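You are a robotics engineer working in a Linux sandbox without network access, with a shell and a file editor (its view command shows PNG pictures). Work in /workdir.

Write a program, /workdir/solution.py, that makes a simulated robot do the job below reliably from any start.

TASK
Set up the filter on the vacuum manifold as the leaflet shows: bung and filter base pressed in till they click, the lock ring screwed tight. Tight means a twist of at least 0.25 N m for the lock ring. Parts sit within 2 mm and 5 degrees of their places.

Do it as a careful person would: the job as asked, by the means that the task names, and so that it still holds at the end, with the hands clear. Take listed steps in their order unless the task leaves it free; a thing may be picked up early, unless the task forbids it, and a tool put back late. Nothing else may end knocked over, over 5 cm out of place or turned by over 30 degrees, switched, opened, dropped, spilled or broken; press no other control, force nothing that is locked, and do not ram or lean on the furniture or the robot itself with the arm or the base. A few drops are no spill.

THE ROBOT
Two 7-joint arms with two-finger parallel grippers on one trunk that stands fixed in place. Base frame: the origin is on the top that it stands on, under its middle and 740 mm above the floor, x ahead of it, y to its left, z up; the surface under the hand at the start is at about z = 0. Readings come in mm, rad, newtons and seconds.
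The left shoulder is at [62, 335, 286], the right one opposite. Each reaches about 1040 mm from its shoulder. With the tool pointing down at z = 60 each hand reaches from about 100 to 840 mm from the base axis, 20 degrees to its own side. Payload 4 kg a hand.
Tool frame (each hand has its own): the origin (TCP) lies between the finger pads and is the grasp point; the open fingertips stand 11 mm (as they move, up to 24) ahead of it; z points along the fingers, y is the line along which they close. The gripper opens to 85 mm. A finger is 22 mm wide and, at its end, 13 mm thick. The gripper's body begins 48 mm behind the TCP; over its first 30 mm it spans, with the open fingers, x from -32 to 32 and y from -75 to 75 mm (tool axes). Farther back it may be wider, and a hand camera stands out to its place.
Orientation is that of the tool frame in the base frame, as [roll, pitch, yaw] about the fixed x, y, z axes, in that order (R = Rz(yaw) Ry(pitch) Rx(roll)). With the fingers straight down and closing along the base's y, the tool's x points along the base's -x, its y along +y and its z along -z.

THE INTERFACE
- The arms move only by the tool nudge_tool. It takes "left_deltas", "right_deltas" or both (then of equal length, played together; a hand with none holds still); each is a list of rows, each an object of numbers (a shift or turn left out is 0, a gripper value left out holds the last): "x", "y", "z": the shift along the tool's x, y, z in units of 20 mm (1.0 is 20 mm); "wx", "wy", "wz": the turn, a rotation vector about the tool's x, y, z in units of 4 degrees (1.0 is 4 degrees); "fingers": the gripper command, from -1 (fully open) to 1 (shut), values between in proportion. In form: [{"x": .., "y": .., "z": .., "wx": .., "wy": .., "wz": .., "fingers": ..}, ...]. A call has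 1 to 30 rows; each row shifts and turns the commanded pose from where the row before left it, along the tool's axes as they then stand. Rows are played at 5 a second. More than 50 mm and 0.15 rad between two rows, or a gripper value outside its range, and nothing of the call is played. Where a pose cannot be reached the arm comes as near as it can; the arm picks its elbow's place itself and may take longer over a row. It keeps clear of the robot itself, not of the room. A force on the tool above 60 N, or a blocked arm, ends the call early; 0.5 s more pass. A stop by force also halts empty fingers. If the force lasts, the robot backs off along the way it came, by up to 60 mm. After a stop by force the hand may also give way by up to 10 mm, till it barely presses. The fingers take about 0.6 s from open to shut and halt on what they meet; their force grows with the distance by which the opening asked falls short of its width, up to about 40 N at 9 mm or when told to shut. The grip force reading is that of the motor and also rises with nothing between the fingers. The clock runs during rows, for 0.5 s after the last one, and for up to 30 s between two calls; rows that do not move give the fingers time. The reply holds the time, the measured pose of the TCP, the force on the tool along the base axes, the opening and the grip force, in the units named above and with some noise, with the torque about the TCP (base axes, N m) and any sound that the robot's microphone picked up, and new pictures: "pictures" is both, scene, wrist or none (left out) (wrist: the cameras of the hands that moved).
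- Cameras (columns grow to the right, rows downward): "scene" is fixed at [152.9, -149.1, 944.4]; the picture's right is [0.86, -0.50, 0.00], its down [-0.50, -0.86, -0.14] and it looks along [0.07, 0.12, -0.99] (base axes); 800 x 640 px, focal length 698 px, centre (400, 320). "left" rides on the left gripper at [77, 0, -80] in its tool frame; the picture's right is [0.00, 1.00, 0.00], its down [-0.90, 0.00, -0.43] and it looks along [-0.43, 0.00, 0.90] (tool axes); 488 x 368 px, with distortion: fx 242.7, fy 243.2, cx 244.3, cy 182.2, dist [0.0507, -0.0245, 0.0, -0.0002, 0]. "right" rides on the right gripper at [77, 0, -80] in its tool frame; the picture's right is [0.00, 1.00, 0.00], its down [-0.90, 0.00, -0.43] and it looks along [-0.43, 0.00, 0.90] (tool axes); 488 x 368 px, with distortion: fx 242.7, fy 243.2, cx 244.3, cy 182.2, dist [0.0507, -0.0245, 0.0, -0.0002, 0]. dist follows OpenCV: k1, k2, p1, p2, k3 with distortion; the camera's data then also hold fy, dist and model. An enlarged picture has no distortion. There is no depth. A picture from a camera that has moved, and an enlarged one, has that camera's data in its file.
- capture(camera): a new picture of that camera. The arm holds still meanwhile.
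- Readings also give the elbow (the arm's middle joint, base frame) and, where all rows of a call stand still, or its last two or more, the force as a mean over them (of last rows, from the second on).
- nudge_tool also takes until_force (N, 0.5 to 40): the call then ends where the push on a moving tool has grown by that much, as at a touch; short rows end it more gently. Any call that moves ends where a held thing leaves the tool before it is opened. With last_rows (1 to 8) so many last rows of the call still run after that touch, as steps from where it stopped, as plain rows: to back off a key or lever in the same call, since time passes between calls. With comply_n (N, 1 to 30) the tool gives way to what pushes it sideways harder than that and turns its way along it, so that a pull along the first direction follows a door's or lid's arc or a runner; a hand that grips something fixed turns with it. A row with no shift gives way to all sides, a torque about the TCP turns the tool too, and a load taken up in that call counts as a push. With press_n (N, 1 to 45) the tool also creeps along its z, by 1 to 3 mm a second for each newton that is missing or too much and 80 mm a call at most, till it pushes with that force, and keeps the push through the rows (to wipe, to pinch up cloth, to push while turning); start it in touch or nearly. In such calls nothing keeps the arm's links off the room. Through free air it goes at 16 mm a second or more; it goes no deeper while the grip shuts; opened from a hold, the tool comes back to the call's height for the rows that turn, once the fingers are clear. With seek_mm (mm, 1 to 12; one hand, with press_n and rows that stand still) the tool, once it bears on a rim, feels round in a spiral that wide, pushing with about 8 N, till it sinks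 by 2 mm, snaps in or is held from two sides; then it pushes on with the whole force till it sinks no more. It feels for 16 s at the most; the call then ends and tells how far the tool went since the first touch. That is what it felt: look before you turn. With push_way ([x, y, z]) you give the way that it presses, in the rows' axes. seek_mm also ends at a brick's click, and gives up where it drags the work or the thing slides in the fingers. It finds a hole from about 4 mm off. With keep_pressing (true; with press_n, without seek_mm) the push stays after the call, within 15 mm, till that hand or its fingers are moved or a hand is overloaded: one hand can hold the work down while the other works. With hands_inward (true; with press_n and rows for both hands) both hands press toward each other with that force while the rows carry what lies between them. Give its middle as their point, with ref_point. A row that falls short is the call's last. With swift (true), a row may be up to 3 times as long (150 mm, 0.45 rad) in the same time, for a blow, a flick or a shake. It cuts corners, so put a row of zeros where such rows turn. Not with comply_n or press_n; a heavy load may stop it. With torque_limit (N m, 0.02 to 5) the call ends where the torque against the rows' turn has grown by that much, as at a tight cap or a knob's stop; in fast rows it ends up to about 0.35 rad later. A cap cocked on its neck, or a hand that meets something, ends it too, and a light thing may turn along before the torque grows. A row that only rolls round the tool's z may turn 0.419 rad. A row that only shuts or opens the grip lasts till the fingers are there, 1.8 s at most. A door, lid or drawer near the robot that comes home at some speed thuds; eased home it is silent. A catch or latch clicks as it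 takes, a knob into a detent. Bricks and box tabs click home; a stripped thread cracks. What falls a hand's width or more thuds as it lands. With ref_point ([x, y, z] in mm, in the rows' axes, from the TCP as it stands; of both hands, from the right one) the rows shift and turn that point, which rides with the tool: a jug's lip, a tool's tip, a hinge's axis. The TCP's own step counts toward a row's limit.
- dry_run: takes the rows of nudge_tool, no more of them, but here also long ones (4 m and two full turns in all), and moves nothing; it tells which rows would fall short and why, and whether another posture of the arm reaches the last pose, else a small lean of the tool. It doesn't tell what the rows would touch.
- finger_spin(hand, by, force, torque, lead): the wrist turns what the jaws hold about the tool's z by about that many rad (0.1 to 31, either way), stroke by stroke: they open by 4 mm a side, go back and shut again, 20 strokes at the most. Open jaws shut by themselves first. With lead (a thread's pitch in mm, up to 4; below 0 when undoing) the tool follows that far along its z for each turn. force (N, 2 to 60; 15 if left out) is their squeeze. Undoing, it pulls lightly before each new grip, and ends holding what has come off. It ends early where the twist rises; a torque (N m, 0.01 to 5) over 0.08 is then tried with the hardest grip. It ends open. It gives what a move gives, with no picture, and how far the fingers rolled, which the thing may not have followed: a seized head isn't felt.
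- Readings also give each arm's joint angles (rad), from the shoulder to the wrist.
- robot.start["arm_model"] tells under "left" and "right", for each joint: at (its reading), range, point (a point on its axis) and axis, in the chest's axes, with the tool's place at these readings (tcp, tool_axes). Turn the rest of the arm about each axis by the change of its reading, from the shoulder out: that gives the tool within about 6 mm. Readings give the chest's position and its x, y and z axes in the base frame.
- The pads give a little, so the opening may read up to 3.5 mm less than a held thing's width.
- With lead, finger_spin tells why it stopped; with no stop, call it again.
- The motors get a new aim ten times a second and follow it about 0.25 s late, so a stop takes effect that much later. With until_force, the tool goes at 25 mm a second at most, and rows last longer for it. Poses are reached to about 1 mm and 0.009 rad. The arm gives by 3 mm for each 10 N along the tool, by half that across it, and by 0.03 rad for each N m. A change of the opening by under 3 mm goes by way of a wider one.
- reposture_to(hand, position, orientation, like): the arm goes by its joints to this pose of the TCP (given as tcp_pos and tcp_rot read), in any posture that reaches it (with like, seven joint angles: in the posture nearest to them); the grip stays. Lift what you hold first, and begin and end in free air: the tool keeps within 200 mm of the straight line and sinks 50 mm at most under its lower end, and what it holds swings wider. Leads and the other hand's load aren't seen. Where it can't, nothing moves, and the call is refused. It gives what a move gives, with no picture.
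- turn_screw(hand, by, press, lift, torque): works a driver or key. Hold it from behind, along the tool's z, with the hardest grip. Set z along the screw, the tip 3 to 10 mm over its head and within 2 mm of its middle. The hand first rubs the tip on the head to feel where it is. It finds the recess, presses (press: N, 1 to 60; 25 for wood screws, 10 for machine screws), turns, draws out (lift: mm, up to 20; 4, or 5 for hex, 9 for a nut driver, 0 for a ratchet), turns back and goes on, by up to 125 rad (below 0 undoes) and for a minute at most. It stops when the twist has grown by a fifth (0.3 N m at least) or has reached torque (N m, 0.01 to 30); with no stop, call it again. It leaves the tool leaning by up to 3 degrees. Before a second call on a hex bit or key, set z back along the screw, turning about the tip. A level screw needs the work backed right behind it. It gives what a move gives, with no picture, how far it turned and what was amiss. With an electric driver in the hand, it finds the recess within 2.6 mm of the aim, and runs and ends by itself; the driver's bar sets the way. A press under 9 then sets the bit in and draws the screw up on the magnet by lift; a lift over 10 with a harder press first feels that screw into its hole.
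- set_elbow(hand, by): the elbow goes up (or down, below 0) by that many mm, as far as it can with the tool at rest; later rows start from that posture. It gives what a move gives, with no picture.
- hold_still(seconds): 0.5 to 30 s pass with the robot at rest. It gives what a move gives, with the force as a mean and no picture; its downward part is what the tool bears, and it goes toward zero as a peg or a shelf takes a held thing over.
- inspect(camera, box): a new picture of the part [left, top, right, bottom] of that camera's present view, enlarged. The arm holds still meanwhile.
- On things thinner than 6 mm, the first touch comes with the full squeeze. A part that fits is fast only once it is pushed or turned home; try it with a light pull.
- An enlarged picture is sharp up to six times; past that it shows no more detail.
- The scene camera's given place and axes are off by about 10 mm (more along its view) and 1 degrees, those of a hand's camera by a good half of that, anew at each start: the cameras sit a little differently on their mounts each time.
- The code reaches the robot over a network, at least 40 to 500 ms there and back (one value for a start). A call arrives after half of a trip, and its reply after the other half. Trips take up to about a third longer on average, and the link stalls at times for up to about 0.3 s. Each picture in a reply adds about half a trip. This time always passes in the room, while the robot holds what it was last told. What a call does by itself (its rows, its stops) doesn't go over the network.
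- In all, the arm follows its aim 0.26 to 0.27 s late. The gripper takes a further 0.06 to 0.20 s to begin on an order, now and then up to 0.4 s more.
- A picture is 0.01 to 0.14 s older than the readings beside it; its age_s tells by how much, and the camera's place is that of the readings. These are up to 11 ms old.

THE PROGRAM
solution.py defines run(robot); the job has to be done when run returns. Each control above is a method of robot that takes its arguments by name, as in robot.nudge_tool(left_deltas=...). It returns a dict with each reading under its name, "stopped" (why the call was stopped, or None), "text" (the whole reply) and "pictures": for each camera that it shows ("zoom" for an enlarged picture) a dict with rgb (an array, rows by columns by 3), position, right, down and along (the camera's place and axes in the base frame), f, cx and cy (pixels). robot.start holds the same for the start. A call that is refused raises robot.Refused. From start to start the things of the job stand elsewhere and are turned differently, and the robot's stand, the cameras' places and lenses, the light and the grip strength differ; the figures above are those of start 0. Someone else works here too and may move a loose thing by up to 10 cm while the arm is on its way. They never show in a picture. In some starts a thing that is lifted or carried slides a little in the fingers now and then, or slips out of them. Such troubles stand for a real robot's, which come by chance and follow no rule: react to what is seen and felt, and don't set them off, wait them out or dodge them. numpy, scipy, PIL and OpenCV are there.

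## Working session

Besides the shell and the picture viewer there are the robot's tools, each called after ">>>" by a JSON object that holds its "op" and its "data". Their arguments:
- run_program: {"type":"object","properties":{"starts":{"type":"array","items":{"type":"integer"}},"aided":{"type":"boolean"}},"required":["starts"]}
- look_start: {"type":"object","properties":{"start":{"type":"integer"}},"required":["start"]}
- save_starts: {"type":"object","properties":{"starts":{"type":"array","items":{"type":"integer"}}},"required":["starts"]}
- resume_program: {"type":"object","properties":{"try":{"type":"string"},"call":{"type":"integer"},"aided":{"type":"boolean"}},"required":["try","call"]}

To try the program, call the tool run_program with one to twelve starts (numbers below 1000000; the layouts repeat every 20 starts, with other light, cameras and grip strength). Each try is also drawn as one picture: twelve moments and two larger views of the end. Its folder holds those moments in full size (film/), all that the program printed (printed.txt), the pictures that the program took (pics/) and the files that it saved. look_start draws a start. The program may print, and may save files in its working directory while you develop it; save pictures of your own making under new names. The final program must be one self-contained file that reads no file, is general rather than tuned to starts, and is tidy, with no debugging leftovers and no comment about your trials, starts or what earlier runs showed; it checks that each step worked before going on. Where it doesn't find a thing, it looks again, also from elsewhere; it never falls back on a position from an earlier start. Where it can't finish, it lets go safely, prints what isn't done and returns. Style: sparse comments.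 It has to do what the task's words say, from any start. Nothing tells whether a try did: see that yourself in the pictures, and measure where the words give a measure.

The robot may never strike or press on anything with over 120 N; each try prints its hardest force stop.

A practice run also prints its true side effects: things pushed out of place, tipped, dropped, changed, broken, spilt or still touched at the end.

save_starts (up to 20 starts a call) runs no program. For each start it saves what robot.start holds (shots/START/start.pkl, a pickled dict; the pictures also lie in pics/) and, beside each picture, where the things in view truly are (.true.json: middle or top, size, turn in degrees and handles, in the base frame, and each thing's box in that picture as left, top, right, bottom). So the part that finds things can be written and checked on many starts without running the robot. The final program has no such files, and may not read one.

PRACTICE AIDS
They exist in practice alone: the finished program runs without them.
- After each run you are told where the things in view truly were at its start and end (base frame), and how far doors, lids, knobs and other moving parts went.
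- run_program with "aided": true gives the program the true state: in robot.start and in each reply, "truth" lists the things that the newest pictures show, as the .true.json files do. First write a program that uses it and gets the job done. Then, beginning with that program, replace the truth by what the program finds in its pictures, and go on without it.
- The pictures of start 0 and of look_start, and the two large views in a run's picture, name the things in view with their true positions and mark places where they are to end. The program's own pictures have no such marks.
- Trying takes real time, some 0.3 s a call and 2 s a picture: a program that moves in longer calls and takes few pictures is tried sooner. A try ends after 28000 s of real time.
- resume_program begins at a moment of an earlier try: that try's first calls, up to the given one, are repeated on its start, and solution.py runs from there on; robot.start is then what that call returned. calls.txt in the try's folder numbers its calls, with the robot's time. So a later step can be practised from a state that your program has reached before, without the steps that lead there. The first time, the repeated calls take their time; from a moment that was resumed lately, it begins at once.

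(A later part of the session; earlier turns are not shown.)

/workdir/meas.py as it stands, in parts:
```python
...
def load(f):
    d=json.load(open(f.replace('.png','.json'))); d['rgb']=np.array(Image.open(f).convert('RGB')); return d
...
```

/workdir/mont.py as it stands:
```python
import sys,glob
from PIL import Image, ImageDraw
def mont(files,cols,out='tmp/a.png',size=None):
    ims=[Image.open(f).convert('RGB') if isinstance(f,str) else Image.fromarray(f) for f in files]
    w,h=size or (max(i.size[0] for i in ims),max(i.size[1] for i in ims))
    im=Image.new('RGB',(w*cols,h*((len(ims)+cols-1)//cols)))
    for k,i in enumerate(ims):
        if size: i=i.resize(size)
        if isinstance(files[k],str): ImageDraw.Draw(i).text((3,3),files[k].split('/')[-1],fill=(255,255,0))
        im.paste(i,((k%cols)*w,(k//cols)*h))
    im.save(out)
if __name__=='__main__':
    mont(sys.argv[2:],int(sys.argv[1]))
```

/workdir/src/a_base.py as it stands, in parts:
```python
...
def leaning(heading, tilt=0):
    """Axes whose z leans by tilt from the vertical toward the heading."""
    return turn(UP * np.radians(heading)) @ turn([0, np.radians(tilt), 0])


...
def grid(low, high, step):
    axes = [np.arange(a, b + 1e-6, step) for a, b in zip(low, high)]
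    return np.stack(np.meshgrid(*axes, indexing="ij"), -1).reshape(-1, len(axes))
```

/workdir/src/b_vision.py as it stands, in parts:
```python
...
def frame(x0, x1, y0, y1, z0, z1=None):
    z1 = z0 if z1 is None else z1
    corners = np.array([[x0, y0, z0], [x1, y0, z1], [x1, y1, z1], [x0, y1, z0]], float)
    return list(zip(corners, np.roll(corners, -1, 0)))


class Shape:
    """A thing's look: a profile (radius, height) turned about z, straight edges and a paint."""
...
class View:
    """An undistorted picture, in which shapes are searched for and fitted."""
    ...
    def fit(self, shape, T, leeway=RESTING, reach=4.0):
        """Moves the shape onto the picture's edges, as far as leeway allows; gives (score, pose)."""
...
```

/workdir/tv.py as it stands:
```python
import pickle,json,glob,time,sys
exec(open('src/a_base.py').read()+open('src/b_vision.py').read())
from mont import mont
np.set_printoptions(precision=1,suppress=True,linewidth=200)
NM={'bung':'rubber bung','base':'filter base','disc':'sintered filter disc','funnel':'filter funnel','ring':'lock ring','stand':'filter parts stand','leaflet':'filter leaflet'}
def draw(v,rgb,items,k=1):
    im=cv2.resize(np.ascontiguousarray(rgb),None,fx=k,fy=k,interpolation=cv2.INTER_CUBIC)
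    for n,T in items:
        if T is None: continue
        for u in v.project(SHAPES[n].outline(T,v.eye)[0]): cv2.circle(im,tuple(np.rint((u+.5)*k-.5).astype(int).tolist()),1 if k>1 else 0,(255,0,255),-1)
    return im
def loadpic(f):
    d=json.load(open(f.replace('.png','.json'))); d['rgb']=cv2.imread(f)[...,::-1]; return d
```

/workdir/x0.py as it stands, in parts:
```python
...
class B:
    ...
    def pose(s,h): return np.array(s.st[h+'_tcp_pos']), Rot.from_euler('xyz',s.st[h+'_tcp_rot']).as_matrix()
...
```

```bash
cd /workdir && cat > t8.py <<'E'
from tv import *
for i in range(20):
    T={}
    for f in glob.glob(f'shots/{i}/pics/*.true.json'):
        for t in json.load(open(f))['things']: T[t['name']]=t
    st=pickle.load(open(f'shots/{i}/start.pkl','rb'))
    print(i,' '.join(f"{k}({T[n]['centre'][0]:.0f},{T[n]['centre'][1]:.0f}{',y%d'%T[n]['yaw'] if k in('stand','leaflet') else ''})" if n in T else k+'?' for k,n in NM.items()), 'L',np.round(st['left_tcp_pos']).astype(int),'R',np.round(st['right_tcp_pos']).astype(int))
    o=[(n,np.round(t['centre'][:2]).astype(int).tolist()) for n,t in T.items() if n not in NM.values() and abs(t['centre'][1])<400]
    if i in(0,1,4,9): print('    ',o)
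print(T['filter leaflet'],T['filter parts stand'])
E
python3 t8.py
```

```text
0 bung(423,-4) base(297,-256) disc(395,-166) funnel(373,174) ring(219,44) stand(428,-156,y-74) leaflet(624,-30,y-90) L [369  72 336] R [ 380 -259  349]
     [('test vial', [295, 390]), ('clear case cover', [422, 365]), ('black vial cap', [235, 320])]
1 bung(252,-29) base(114,53) disc(296,-148) funnel(393,241) ring(102,-47) stand(331,-145,y-85) leaflet(575,-10,y-82) L [492 312 270] R [ 504 -203  289]
     []
2 bung(251,-12) base(270,-150) disc(386,-180) funnel(267,166) ring(176,73) stand(420,-175,y-81) leaflet(612,-15,y-91) L [436 146 300] R [ 422 -183  321]
3 bung(278,80) base(276,-209) disc(314,-91) funnel(329,183) ring(176,92) stand(349,-88,y-85) leaflet(583,88,y-92) L [414 200 363] R [ 437 -144  292]
4 bung(384,95) base(398,166) disc(283,-16) funnel(122,208) ring(374,-167) stand(317,-10,y-79) leaflet(563,139,y-92) L [448 308 353] R [374 -45 296]
     []
5 bung(425,283) base(302,-65) disc(171,-26) funnel(152,163) ring(286,227) stand(204,-36,y-106) leaflet(462,-98,y-140) L [487 595 272] R [374  41 292]
6 bung(262,192) base(347,-102) disc(203,-233) funnel(54,109) ring(346,44) stand(236,-222,y-72) leaflet(514,8,y-89) L [424 178 308] R [ 426 -174  351]
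7 bung(212,5) base(287,65) disc(297,-131) funnel(257,187) ring(463,-56) stand(331,-135,y-96) leaflet(620,22,y-92) L [412 204 294] R [365 -92 365]
8 bung(318,202) base(289,52) disc(346,-113) funnel(438,57) ring(220,-96) stand(381,-110,y-84) leaflet(598,-28,y-85) L [421 185 337] R [ 438 -139  332]
9 bung(251,93) base(405,-132) disc(250,-189) funnel(336,193) ring(200,-28) stand(285,-190,y-91) leaflet(563,-110,y-91) L [439 137 328] R [ 422 -183  371]
     [('clear case cover', [422, 365]), ('test vial', [295, 390])]
10 bung(216,-15) base(292,195) disc(330,-151) funnel(416,234) ring(448,51) stand(361,-136,y-65) leaflet(605,80,y-91) L [515 321 265] R [364 -94 337]
11 bung(208,187) base(390,145) disc(351,-192) funnel(465,-71) ring(158,-81) stand(384,-203,y-108) leaflet(625,-31,y-91) L [488 238 295] R [ 430 -163  311]
12 bung(408,184) base(171,-47) disc(391,-160) funnel(448,-32) ring(273,-203) stand(426,-156,y-83) leaflet(623,-71,y-90) L [368  79 355] R [ 414 -200  367]
13 bung(181,162) base(117,-35) disc(346,-136) funnel(403,205) ring(210,-22) stand(379,-127,y-74) leaflet(604,95,y-86) L [391 242 366] R [365 -89 336]
14 bung(231,-42) base(251,36) disc(402,-129) funnel(177,64) ring(416,189) stand(436,-121,y-77) leaflet(624,70,y-90) L [414 199 301] R [ 443 -124  339]
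15 bung(369,144) base(266,-106) disc(362,-216) funnel(279,195) ring(222,33) stand(395,-228,y-111) leaflet(608,17,y-89) L [496 222 308] R [ 433 -155  285]
16 bung(208,183) base(246,10) disc(312,-151) funnel(344,217) ring(428,13) stand(343,-136,y-64) leaflet(588,73,y-91) L [481 252 338] R [363 -98 372]
17 bung(270,211) base(223,-77) disc(379,-123) funnel(412,217) ring(129,81) stand(414,-119,y-83) leaflet(624,70,y-90) L [498 329 298] R [451 -88 279]
18 bung(192,190) base(209,4) disc(392,-142) funnel(323,218) ring(236,-156) stand(423,-127,y-64) leaflet(615,5,y-88) L [455 297 358] R [ 440 -132  345]
19 bung(219,127) base(395,105) disc(241,-141) funnel(213,33) ring(120,19) stand(275,-137,y-84) leaflet(565,-5,y-88) L [474 265 320] R [ 443 -123  281]
{'name': 'filter leaflet', 'centre': [565.0, -5.0, 133.0], 'size': [420.0, 193.0, 265.0], 'yaw': -88.0, 'tilt': 0, 'foot_top_z': [0.0, 265.0], 'box': [-2, 107, 211, 352]} {'name': 'filter parts stand', 'centre': [275.0, -137.0, 19.0], 'size': [60.0, 130.0, 38.0], 'yaw': -84.0, 'tilt': 0, 'foot_top_z': [0.0, 38.0]}
```

```bash
cd /workdir && cat runs/*/printed.txt | grep -o "\['[^]]*\]\|\[\"[^]]*\]" | tr -d '0-9' | cut -c1-330 | sort | uniq -c | sort -rn | head -40; grep -h refused runs/*/printed.txt | cut -c1-300 | sort | uniq -c | head; head -c 1500 runs/026_start36/calls.txt; python3 -c "
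import pickle
s=pickle.load(open('shots/3/start.pkl','rb')); print(s.keys()); print({k:(v if k!='rgb' else v.shape) for k,v in s['pictures']['left'].items()}); print({k:(v if k!='rgb' else v.shape) for k,v in s['pictures']['scene'].items()})
import numpy as np
for i in range(20):
    s=pickle.load(open(f'shots/{i}/start.pkl','rb')); p=s['pictures']; print(i,s['left_joint angles'],s['right_joint angles'],p['scene']['rgb'].shape[:2],round(p['scene']['f']),p['left']['rgb'].shape[:2],round(p['left']['f']))
"
```

```text
     46 ['hardest press of base, trunk or arm so far:  N', 'stops so far: ']
     23 ['heard: pop']
     18 ['the left wrist leant on something, up to  N', 'hardest press of base, trunk or arm so far:  N', 'stops so far: ']
     13 ['heard: snap']
      7 ['the right upper arm leant on something, up to  N', 'hardest press of base, trunk or arm so far:  N', 'stops so far: ', 'stopped in row  (right hand): the arm was blocked (upper arm on something outside); the commanded pose is now the measured one']
      6 ['taken']
      5 ['the left wrist leant on something, up to  N', 'hardest press of base, trunk or arm so far:  N', 'stops so far: ', 'stopped in row  (left hand): the arm was blocked (hand on something outside); the commanded pose is now the measured one']
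      4 ['the right upper arm leant on something, up to  N', 'hardest press of base, trunk or arm so far:  N', 'stops so far: ']
      4 ['stopped in row  (right hand): the held thing left the tool; the commanded pose is now the measured one']
      4 ['left hand out of reach, approached as far as the arm can: row  (row : joint  at its end ( is at the shoulder); short by . mm and . rad)']
      4 ["run"]
      3 ['zoom']
      3 ['pictures']
      3 ['hardest press of base, trunk or arm so far:  N', 'stops so far: ', "stopped in row  (left hand): the force on the tool changed by as much as was asked; the commanded pose now lies on the row's line, as far along as the tool got"]
      3 ["stopped in row  (right hand): the force on the tool changed by as much as was asked; the commanded pose now lies on the row's line, as far along as the tool got"]
      3 ["refused"]
      2 ['stopped in row  (right hand): the torque grew by the amount asked; the commanded pose is now the measured one']
      2 ['right hand out of reach, approached as far as the arm can: row  (row : joint ,  at its end ( is at the shoulder); short by . mm and . rad)']
      2 ['right hand out of reach, approached as far as the arm can: row  (row : joint  at its end ( is at the shoulder); short by . mm and . rad)']
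      2 ['left hand out of reach, approached as far as the arm can: row  (row : joint ,  at its end ( is at the shoulder); short by . mm and . rad)']
      2 ['left hand out of reach, approached as far as the arm can: row  (row : joint  at its end ( is at the shoulder); short by . mm and . rad)', 'hardest press of base, trunk or arm so far:  N', 'stops so far: ']
      2 ['heard: snap', "stopped in row  (right hand): the force on the tool changed by as much as was asked; the commanded pose now lies on the row's line, as far along as the tool got"]
      1 ['the right upper arm leant on something, up to  N', 'hardest press of base, trunk or arm so far:  N', 'stops so far: ', 'stopped in row  (right hand): the arm was blocked; the commanded pose is now the measured one']
      1 ['the left forearm leant on something, up to  N', 'hardest press of base, trunk or arm so far:  N', 'stops so far: ', 'stopped in row  (left hand): the arm was blocked (forearm on something outside); the commanded pose is now the measured one']
      1 ['stopped', 'text', 'time', 'left_tcp_pos', 'left_tcp_rot', 'left_force', 'left_moment', 'left_opening', 'left_grasp_force', 'left_joint angles', 'left_elbow', 'right_tcp_pos', 'right_tcp_rot', 'right_force', 'right_moment', 'right_opening', 'right_grasp_force', 'right_joint angles', 'right_elbow', 'chest position', 'chest axes'
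      1 ['stopped', 'text', 'time', 'left_tcp_pos', 'left_tcp_rot', 'left_force', 'left_moment', 'left_opening', 'left_grasp_force', 'left_joint angles', 'left_elbow', 'right_tcp_pos', 'right_tcp_rot', 'right_force', 'right_moment', 'right_opening', 'right_grasp_force', 'right_joint angles', 'right_elbow', "left joints allow a turn abou
      1 ['heard: thud', 'stopped in row  (right hand): the held thing left the tool; the commanded pose is now the measured one']
      1 ['heard: snap, pop', "stopped in row  (right hand): the force on the tool changed by as much as was asked; the commanded pose now lies on the row's line, as far along as the tool got"]
     12 refused it found no way there; nothing moved
1 3.9 s reposture_to
2 9.3 s reposture_to
3 11.1 s nudge_tool
4 13.2 s nudge_tool
5 14.6 s nudge_tool
6 16.5 s nudge_tool
7 18.5 s nudge_tool
8 20.5 s nudge_tool
9 22.3 s nudge_tool
10 24.3 s nudge_tool
11 25.7 s nudge_tool
12 27.1 s nudge_tool
13 28.5 s nudge_tool
14 29.7 s nudge_tool
15 31.1 s nudge_tool
16 32.5 s nudge_tool
17 33.5 s nudge_tool
18 34.9 s nudge_tool
19 36.6 s nudge_tool
20 38.2 s nudge_tool
21 40.0 s nudge_tool
22 41.3 s nudge_tool
23 43.1 s nudge_tool
24 45.2 s nudge_tool
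25 46.9 s nudge_tool
26 48.5 s nudge_tool
27 51.0 s nudge_tool
28 52.2 s nudge_tool
29 53.3 s nudge_tool
30 53.6 s capture
31 54.9 s nudge_tool
32 56.4 s nudge_tool
33 58.0 s nudge_tool
34 59.6 s nudge_tool
35 61.0 s nudge_tool
36 62.6 s nudge_tool
37 64.2 s nudge_tool
38 65.8 s nudge_tool
39 67.2 s nudge_tool
40 68.8 s nudge_tool
41 70.3 s nudge_tool
42 72.3 s nudge_tool
43 72.4 s capture
44 74.0 s nudge_tool
45 76.3 s nudge_tool
46 78.0 s nudge_tool
47 79.3 s nudge_tool
48 80.7 s nudge_tool
49 82.7 s nudge_tool
50 84.8 s nudge_tool
51 86.2 s nudge_tool
52 87.6 s nudge_tool
53 88.8 s nudge_tool
54 90.6 s nudge_tool
55 92.3 s nudge_tool
56 94.0 s nudge_tool
57 95.4 s nudge_tool
58 97.3 s nudge_tool
59 99.0 s nudge_tool
60 100.7 s nudge_tool
61 101.8 s nudge_tool
62 103.2 s nudge_tool
63 104.6 s nudge_tool
64 105.8 s nudge_tool
65 106.0 s capture
66 112.4 s reposture_to
67 113.7 s nudge_tool
68 115.8 s nudge_tool
69 117.1 s nudge_tool
70 118.8 s nudge_tool
71 121.1 s nudge_tool
72 121.5 s dict_keys(['stopped', 'text', 'time', 'left_tcp_pos', 'left_tcp_rot', 'left_force', 'left_moment', 'left_opening', 'left_grasp_force', 'left_joint angles', 'left_elbow', 'right_tcp_pos', 'right_tcp_rot', 'right_force', 'right_moment', 'right_opening', 'right_grasp_force', 'right_joint angles', 'right_elbow', 'chest position', 'chest axes', 'pictures', 'arm_model'])
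{'position': array([339.1, 199.7, 442.6]), 'right': array([-1.1e-03,  1.0e+00, -3.0e-04]), 'down': array([0.9018, 0.0012, 0.4321]), 'along': array([ 4.321e-01,  2.000e-04, -9.018e-01]), 'f': 242.7, 'cx': 244.3, 'cy': 182.2, 'fy': 243.2, 'dist': array([ 0.0507, -0.0245,  0.    , -0.0002,  0.    ]), 'model': 'radial', 'age_s': 0.092, 'rgb': (368, 488, 3)}
{'position': array([ 94.1, -37.3, 980.4]), 'right': array([ 0.2439, -0.9698,  0.    ]), 'down': array([-0.9517, -0.2393, -0.1922]), 'along': array([ 0.1864,  0.0469, -0.9813]), 'f': 730.0, 'cx': 400.0, 'cy': 320.0, 'age_s': 0.069, 'rgb': (640, 800, 3)}
0 [0.368, 0.248, -0.422, 1.501, 0.101, 1.414, 2.347] [2.122, -0.518, 1.314, 1.709, 0.501, 1.574, 2.299] (640, 800) 698 (368, 488) 243
1 [-0.723, 0.703, -1.375, 1.553, 0.693, 1.457, 2.454] [-0.298, 0.555, -0.97, 1.414, 0.456, 1.408, 2.468] (640, 800) 879 (368, 488) 243
2 [-0.035, 0.353, -0.684, 1.538, 0.227, 1.333, 2.468] [-0.349, 0.347, -1.014, 1.564, 0.298, 1.395, 2.45] (640, 800) 731 (368, 488) 243
3 [-0.555, 0.422, -1.356, 1.485, 0.412, 1.56, 2.356] [0.012, 0.349, -0.621, 1.553, 0.208, 1.307, 2.482] (640, 800) 730 (368, 488) 243
4 [-0.836, 0.565, -1.517, 1.482, 0.565, 1.614, 2.499] [0.653, 0.295, -0.112, 1.545, 0.033, 1.304, 2.374] (640, 800) 879 (368, 488) 243
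5 [-0.23, 0.515, 0.548, 1.346, -0.267, 1.353, -2.363] [0.866, 0.438, 0.0, 1.342, 0.0, 1.361, 2.276] (640, 800) 721 (368, 488) 243
6 [-0.04, 0.264, -0.562, 1.595, 0.143, 1.325, 2.601] [-0.288, 0.332, -0.965, 1.463, 0.272, 1.487, 2.468] (640, 800) 593 (368, 488) 243
7 [-0.028, 0.206, -0.447, 1.693, 0.093, 1.264, 2.702] [0.408, 0.192, -0.316, 1.468, 0.059, 1.492, 2.417] (640, 800) 717 (368, 488) 243
8 [0.052, 0.215, -0.412, 1.538, 0.087, 1.407, 2.672] [0.007, 0.34, -0.654, 1.438, 0.208, 1.431, 2.478] (640, 800) 879 (368, 488) 243
9 [-0.002, 0.351, -0.677, 1.443, 0.22, 1.424, 2.463] [-0.349, 0.325, -1.031, 1.424, 0.278, 1.545, 2.477] (640, 800) 879 (368, 488) 243
10 [-0.646, 0.649, -1.168, 1.489, 0.599, 1.398, 2.592] [0.384, 0.197, -0.337, 1.555, 0.066, 1.4, 2.416] (640, 800) 879 (368, 488) 243
11 [-0.513, 0.618, -1.262, 1.478, 0.588, 1.47, 2.391] [-0.138, 0.33, -0.768, 1.548, 0.232, 1.356, 2.487] (640, 800) 632 (368, 488) 243
12 [0.391, 0.225, -0.375, 1.464, 0.082, 1.468, 2.377] [-0.524, 0.372, -1.26, 1.471, 0.353, 1.553, 2.419] (640, 800) 698 (368, 488) 243
13 [-0.756, 0.632, -1.799, 1.571, 0.618, 1.705, 2.142] [0.382, 0.209, -0.353, 1.543, 0.073, 1.401, 2.4] (640, 800) 702 (368, 488) 243
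14 [-0.22, 0.251, -0.723, 1.656, 0.173, 1.297, 2.609] [0.119, 0.346, -0.543, 1.386, 0.178, 1.457, 2.485] (640, 800) 686 (368, 488) 243
15 [-0.436, 0.602, -1.203, 1.408, 0.559, 1.503, 2.403] [-0.077, 0.354, -0.712, 1.593, 0.237, 1.281, 2.468] (640, 800) 648 (368, 488) 243
16 [-0.375, 0.389, -0.833, 1.405, 0.286, 1.471, 2.695] [0.417, 0.176, -0.286, 1.464, 0.049, 1.508, 2.438] (640, 800) 714 (368, 488) 243
17 [0.738, 0.48, 1.154, 1.527, -0.442, 1.422, -2.702] [0.246, 0.429, -0.464, 1.452, 0.194, 1.306, 2.416] (640, 800) 592 (368, 488) 243
18 [-0.581, 0.316, -0.92, 1.447, 0.25, 1.503, 2.81] [0.08, 0.333, -0.572, 1.388, 0.178, 1.473, 2.496] (640, 800) 616 (368, 488) 243
19 [-0.63, 0.586, -1.347, 1.478, 0.571, 1.525, 2.44] [0.099, 0.386, -0.567, 1.531, 0.213, 1.286, 2.447] (640, 800) 717 (368, 488) 243
```

```bash
cd /workdir && cat e1.py | cut -c1-260; cut -c1-170 runs/032_start36/printed.txt | head -60
```

```text
def hear(b): return [l for l in b.st['text'].split('\n') if l.startswith('heard')]
def tosnap(b,h,step=.7,n=24,f=9):
    for k in range(n):
        p,R=b.cmd[h]; b.play(h,[(p+[0,0,-step],R)]*3)
        if hear(b) or b.st[h+'_mean force'][2]>1: b.log(h,'   press')
        if hear(b) or b.st[h+'_mean force'][2]>f or b.st['stopped']: break
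def zs(b,h):
    r=b.r.capture(camera=h); print('   ',[(t['name'][-6:],t['centre'],t['tilt']) for t in r['truth'] if t['name'] in('filter base','rubber bung')])
def run(robot):
    b=C(robot); h='right'; g='left'; b.cmd[g]=side(-95,78,93); b.log(h,'start')
    b.grip(g,op(66)); b.go(g,*side(-95,78,115,70),step=10); b.go(g,*side(-95,40,260,150))
    b.go(h,*side(120,60,200,80),fingers=op(46)); b.go(h,*side(120,60,90,65)); b.log(h,'out')
    b.go(h,*side(120,60,78,45),step=4,until_force=4); b.log(h,'in')
    b.go(h,*side(120,60,77.5,22.5),step=4,until_force=4); b.log(h,'in'); b.zoom(h,[P[0],P[1],70],90)
    b.grip(h,1); b.log(h,'grip'); b.zoom(h,[P[0],P[1],70],90)
    for up in (0,4):
        p,R=b.cmd[h]; b.go(h,[p[0],p[1],b.pose(h)[0][2]+up],step=1); b.log(h,'up'); zs(b,h)
        tosnap(b,h,.8,20,10); zs(b,h)
    p,R=b.cmd[h]; b.go(h,[p[0],p[1],b.pose(h)[0][2]+.5]); b.log(h,'relax')
    for k in range(8):
        p,R=b.cmd[h]; b.play(h,[(p+[0,0,.8],R)]*3); b.log(h,'pull')
    zs(b,h)
r start at [400.6 -38.3 297.2] F [0.3, 0.0, 0.7] M [-0.01, 0.0, 0.01] o 75.6 0.1 ['taken']
grip -0.5529411764705883 66.2 0.1 [1.1, 0.3, -0.1] []
r out at [380.9  13.6  92.3] F [0.7, -0.9, 0.9] M [-0.03, 0.0, 0.02] o 46.8 0.1 []
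r in at [373.   30.7  79.7] F [0.3, 0.5, 0.3] M [0.01, 0.0, 0.03] o 46.4 0.0 []
r in at [361.9  49.5  80.6] F [-0.1, -0.7, 0.3] M [-0.01, -0.04, 0.01] o 46.4 0.1 []
grip 1 33.1 28.4 [-0.2, 0.1, 0.3] []
r grip at [361.9  49.   80.4] F [0.17, -0.16, 0.13] M [-0.03, 0.0, -0.03] o 33.1 28.4 []
r up at [361.3  49.1  81.9] F [0.8, 0.2, -2.7] M [-0.03, -0.04, -0.03] o 33.1 28.2 []
    [('r bung', [349.0, 70.0, 65.0], 0), ('r base', [349.0, 70.0, 92.0], 0)]
r    press at [361.7  49.3  80.4] F [1.03, 0.61, 0.31] M [0.0, 0.04, -0.05] o 33.1 28.8 ['heard: snap']
    [('r bung', [350.0, 70.0, 63.0], 0), ('r base', [350.0, 70.0, 90.0], 0)]
r [361.15  50.41  84.4 ] at [361.8  49.5  86.4] F [-0.7, -0.4, -2.6] M [-0.07, -0.05, -0.03] o 33.1 28.5 ['heard: pop']
r up at [361.8  49.5  86.4] F [-0.7, -0.4, -2.6] M [-0.07, -0.05, -0.03] o 33.1 28.5 ['heard: pop']
    [('r bung', [350.0, 70.0, 69.0], 0), ('r base', [350.0, 70.0, 97.0], 0)]
r    press at [361.8  49.3  80.5] F [0.22, -0.11, 0.51] M [0.0, 0.05, -0.02] o 33.1 28.5 ['heard: snap']
    [('r bung', [350.0, 70.0, 63.0], 0), ('r base', [350.0, 70.0, 90.0], 0)]
r relax at [361.8  49.3  80.6] F [0.6, 2.1, -7.8] M [-0.06, -0.07, 0.0] o 33.1 27.6 []
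r pull at [361.8  49.3  83.1] F [-0.09, 0.01, -2.13] M [-0.04, -0.04, -0.02] o 33.1 29.0 ['heard: pop']
r pull at [361.7  49.2  84.5] F [-0.24, 0.11, -2.0] M [-0.03, -0.05, 0.0] o 33.1 28.6 []
r pull at [361.5  49.6  85.2] F [-0.34, 0.17, -2.27] M [-0.08, -0.02, 0.04] o 33.1 28.3 []
r pull at [361.5  49.7  85.7] F [-0.1, 0.06, -2.02] M [-0.08, -0.02, 0.01] o 33.1 27.9 []
r pull at [361.4  49.6  86.4] F [-0.03, 0.15, -2.32] M [-0.06, -0.02, 0.01] o 33.1 28.2 []
r pull at [361.3  49.8  87.9] F [0.23, -0.12, -2.18] M [-0.03, -0.04, 0.01] o 33.1 28.5 []
r pull at [361.3  49.8  88.3] F [0.17, -0.48, -2.4] M [-0.04, -0.07, 0.03] o 33.1 28.7 []
r pull at [361.5  49.9  89.2] F [0.08, -0.3, -2.69] M [-0.08, -0.05, 0.01] o 33.1 28.1 []
    [('r bung', [350.0, 70.0, 72.0], 0), ('r base', [349.0, 71.0, 99.0], 0)]
```

```bash
cd /workdir && cat > t9.py <<'E'
from tv import *
import collections
res=collections.defaultdict(list)
for i in (1,2,3,4,8,9,10,13,16,17,19):
    st=pickle.load(open(f'shots/{i}/start.pkl','rb')); T={t['name']:t for t in json.load(open(glob.glob(f'shots/{i}/pics/*scene.true.json')[0]))['things']}
    v=View(st['pictures']['scene'])
    L=T['filter leaflet']; a=L['yaw']+90; R=leaning(a); foot=np.r_[L['centre'][:2],0]-R[:,0]*96.5
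    for d in (120,135,150,165,180,193):
        sh=Shape("pale", (), frame(0, d, -210, 210, 0, 265), grid((5, -200, 9), (5, 200, 9), 20), spacing=12)
        s=max(v.fit(sh,pose(foot+[dx,dy,0],R),reach=14)[0] for dx in(-15,0,15) for dy in(-15,0,15)); res['leaf',d].append(s)
    S=T['filter parts stand']; R=leaning(S['yaw']+90); c=np.r_[S['centre'][:2],0]
    for w in ((65,30),(64,29),(66,31)):
        sh=Shape("white", (), frame(-w[0], w[0], -w[1], w[1], 30), grid((-60, -24, 30), (60, 24, 30), 24), spacing=5)
        s=max(v.fit(sh,pose(c+[dx,dy,0],R),reach=8)[0] for dx in(-15,0,15) for dy in(-15,0,15)); res['stand',w].append(s)
for k,r in res.items(): print(k,np.round(np.mean(r),3),np.round(np.array(r)*100).astype(int))
E
time python3 t9.py
```

```text
('leaf', 120) 0.447 [52 40 50 54 39 26 43 45 41 51 52]
('leaf', 135) 0.464 [55 40 51 56 37 29 49 40 52 51 50]
('leaf', 150) 0.539 [81 48 46 62 37 41 56 42 64 67 49]
('leaf', 165) 0.466 [55 45 43 47 36 37 58 41 53 53 46]
('leaf', 180) 0.431 [51 42 47 48 35 22 52 42 44 50 41]
('leaf', 193) 0.414 [48 38 45 48 34 21 49 39 44 49 40]
('stand', (65, 30)) 0.715 [83 84 79 83 71 35 81 79 48 63 80]
('stand', (64, 29)) 0.537 [76 67 50 81 47 31 42 44 45 43 67]
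('stand', (66, 31)) 0.718 [83 82 77 84 81 36 80 80 48 63 77]
real	0m41.823s
user	0m40.527s
sys	0m0.569s
```

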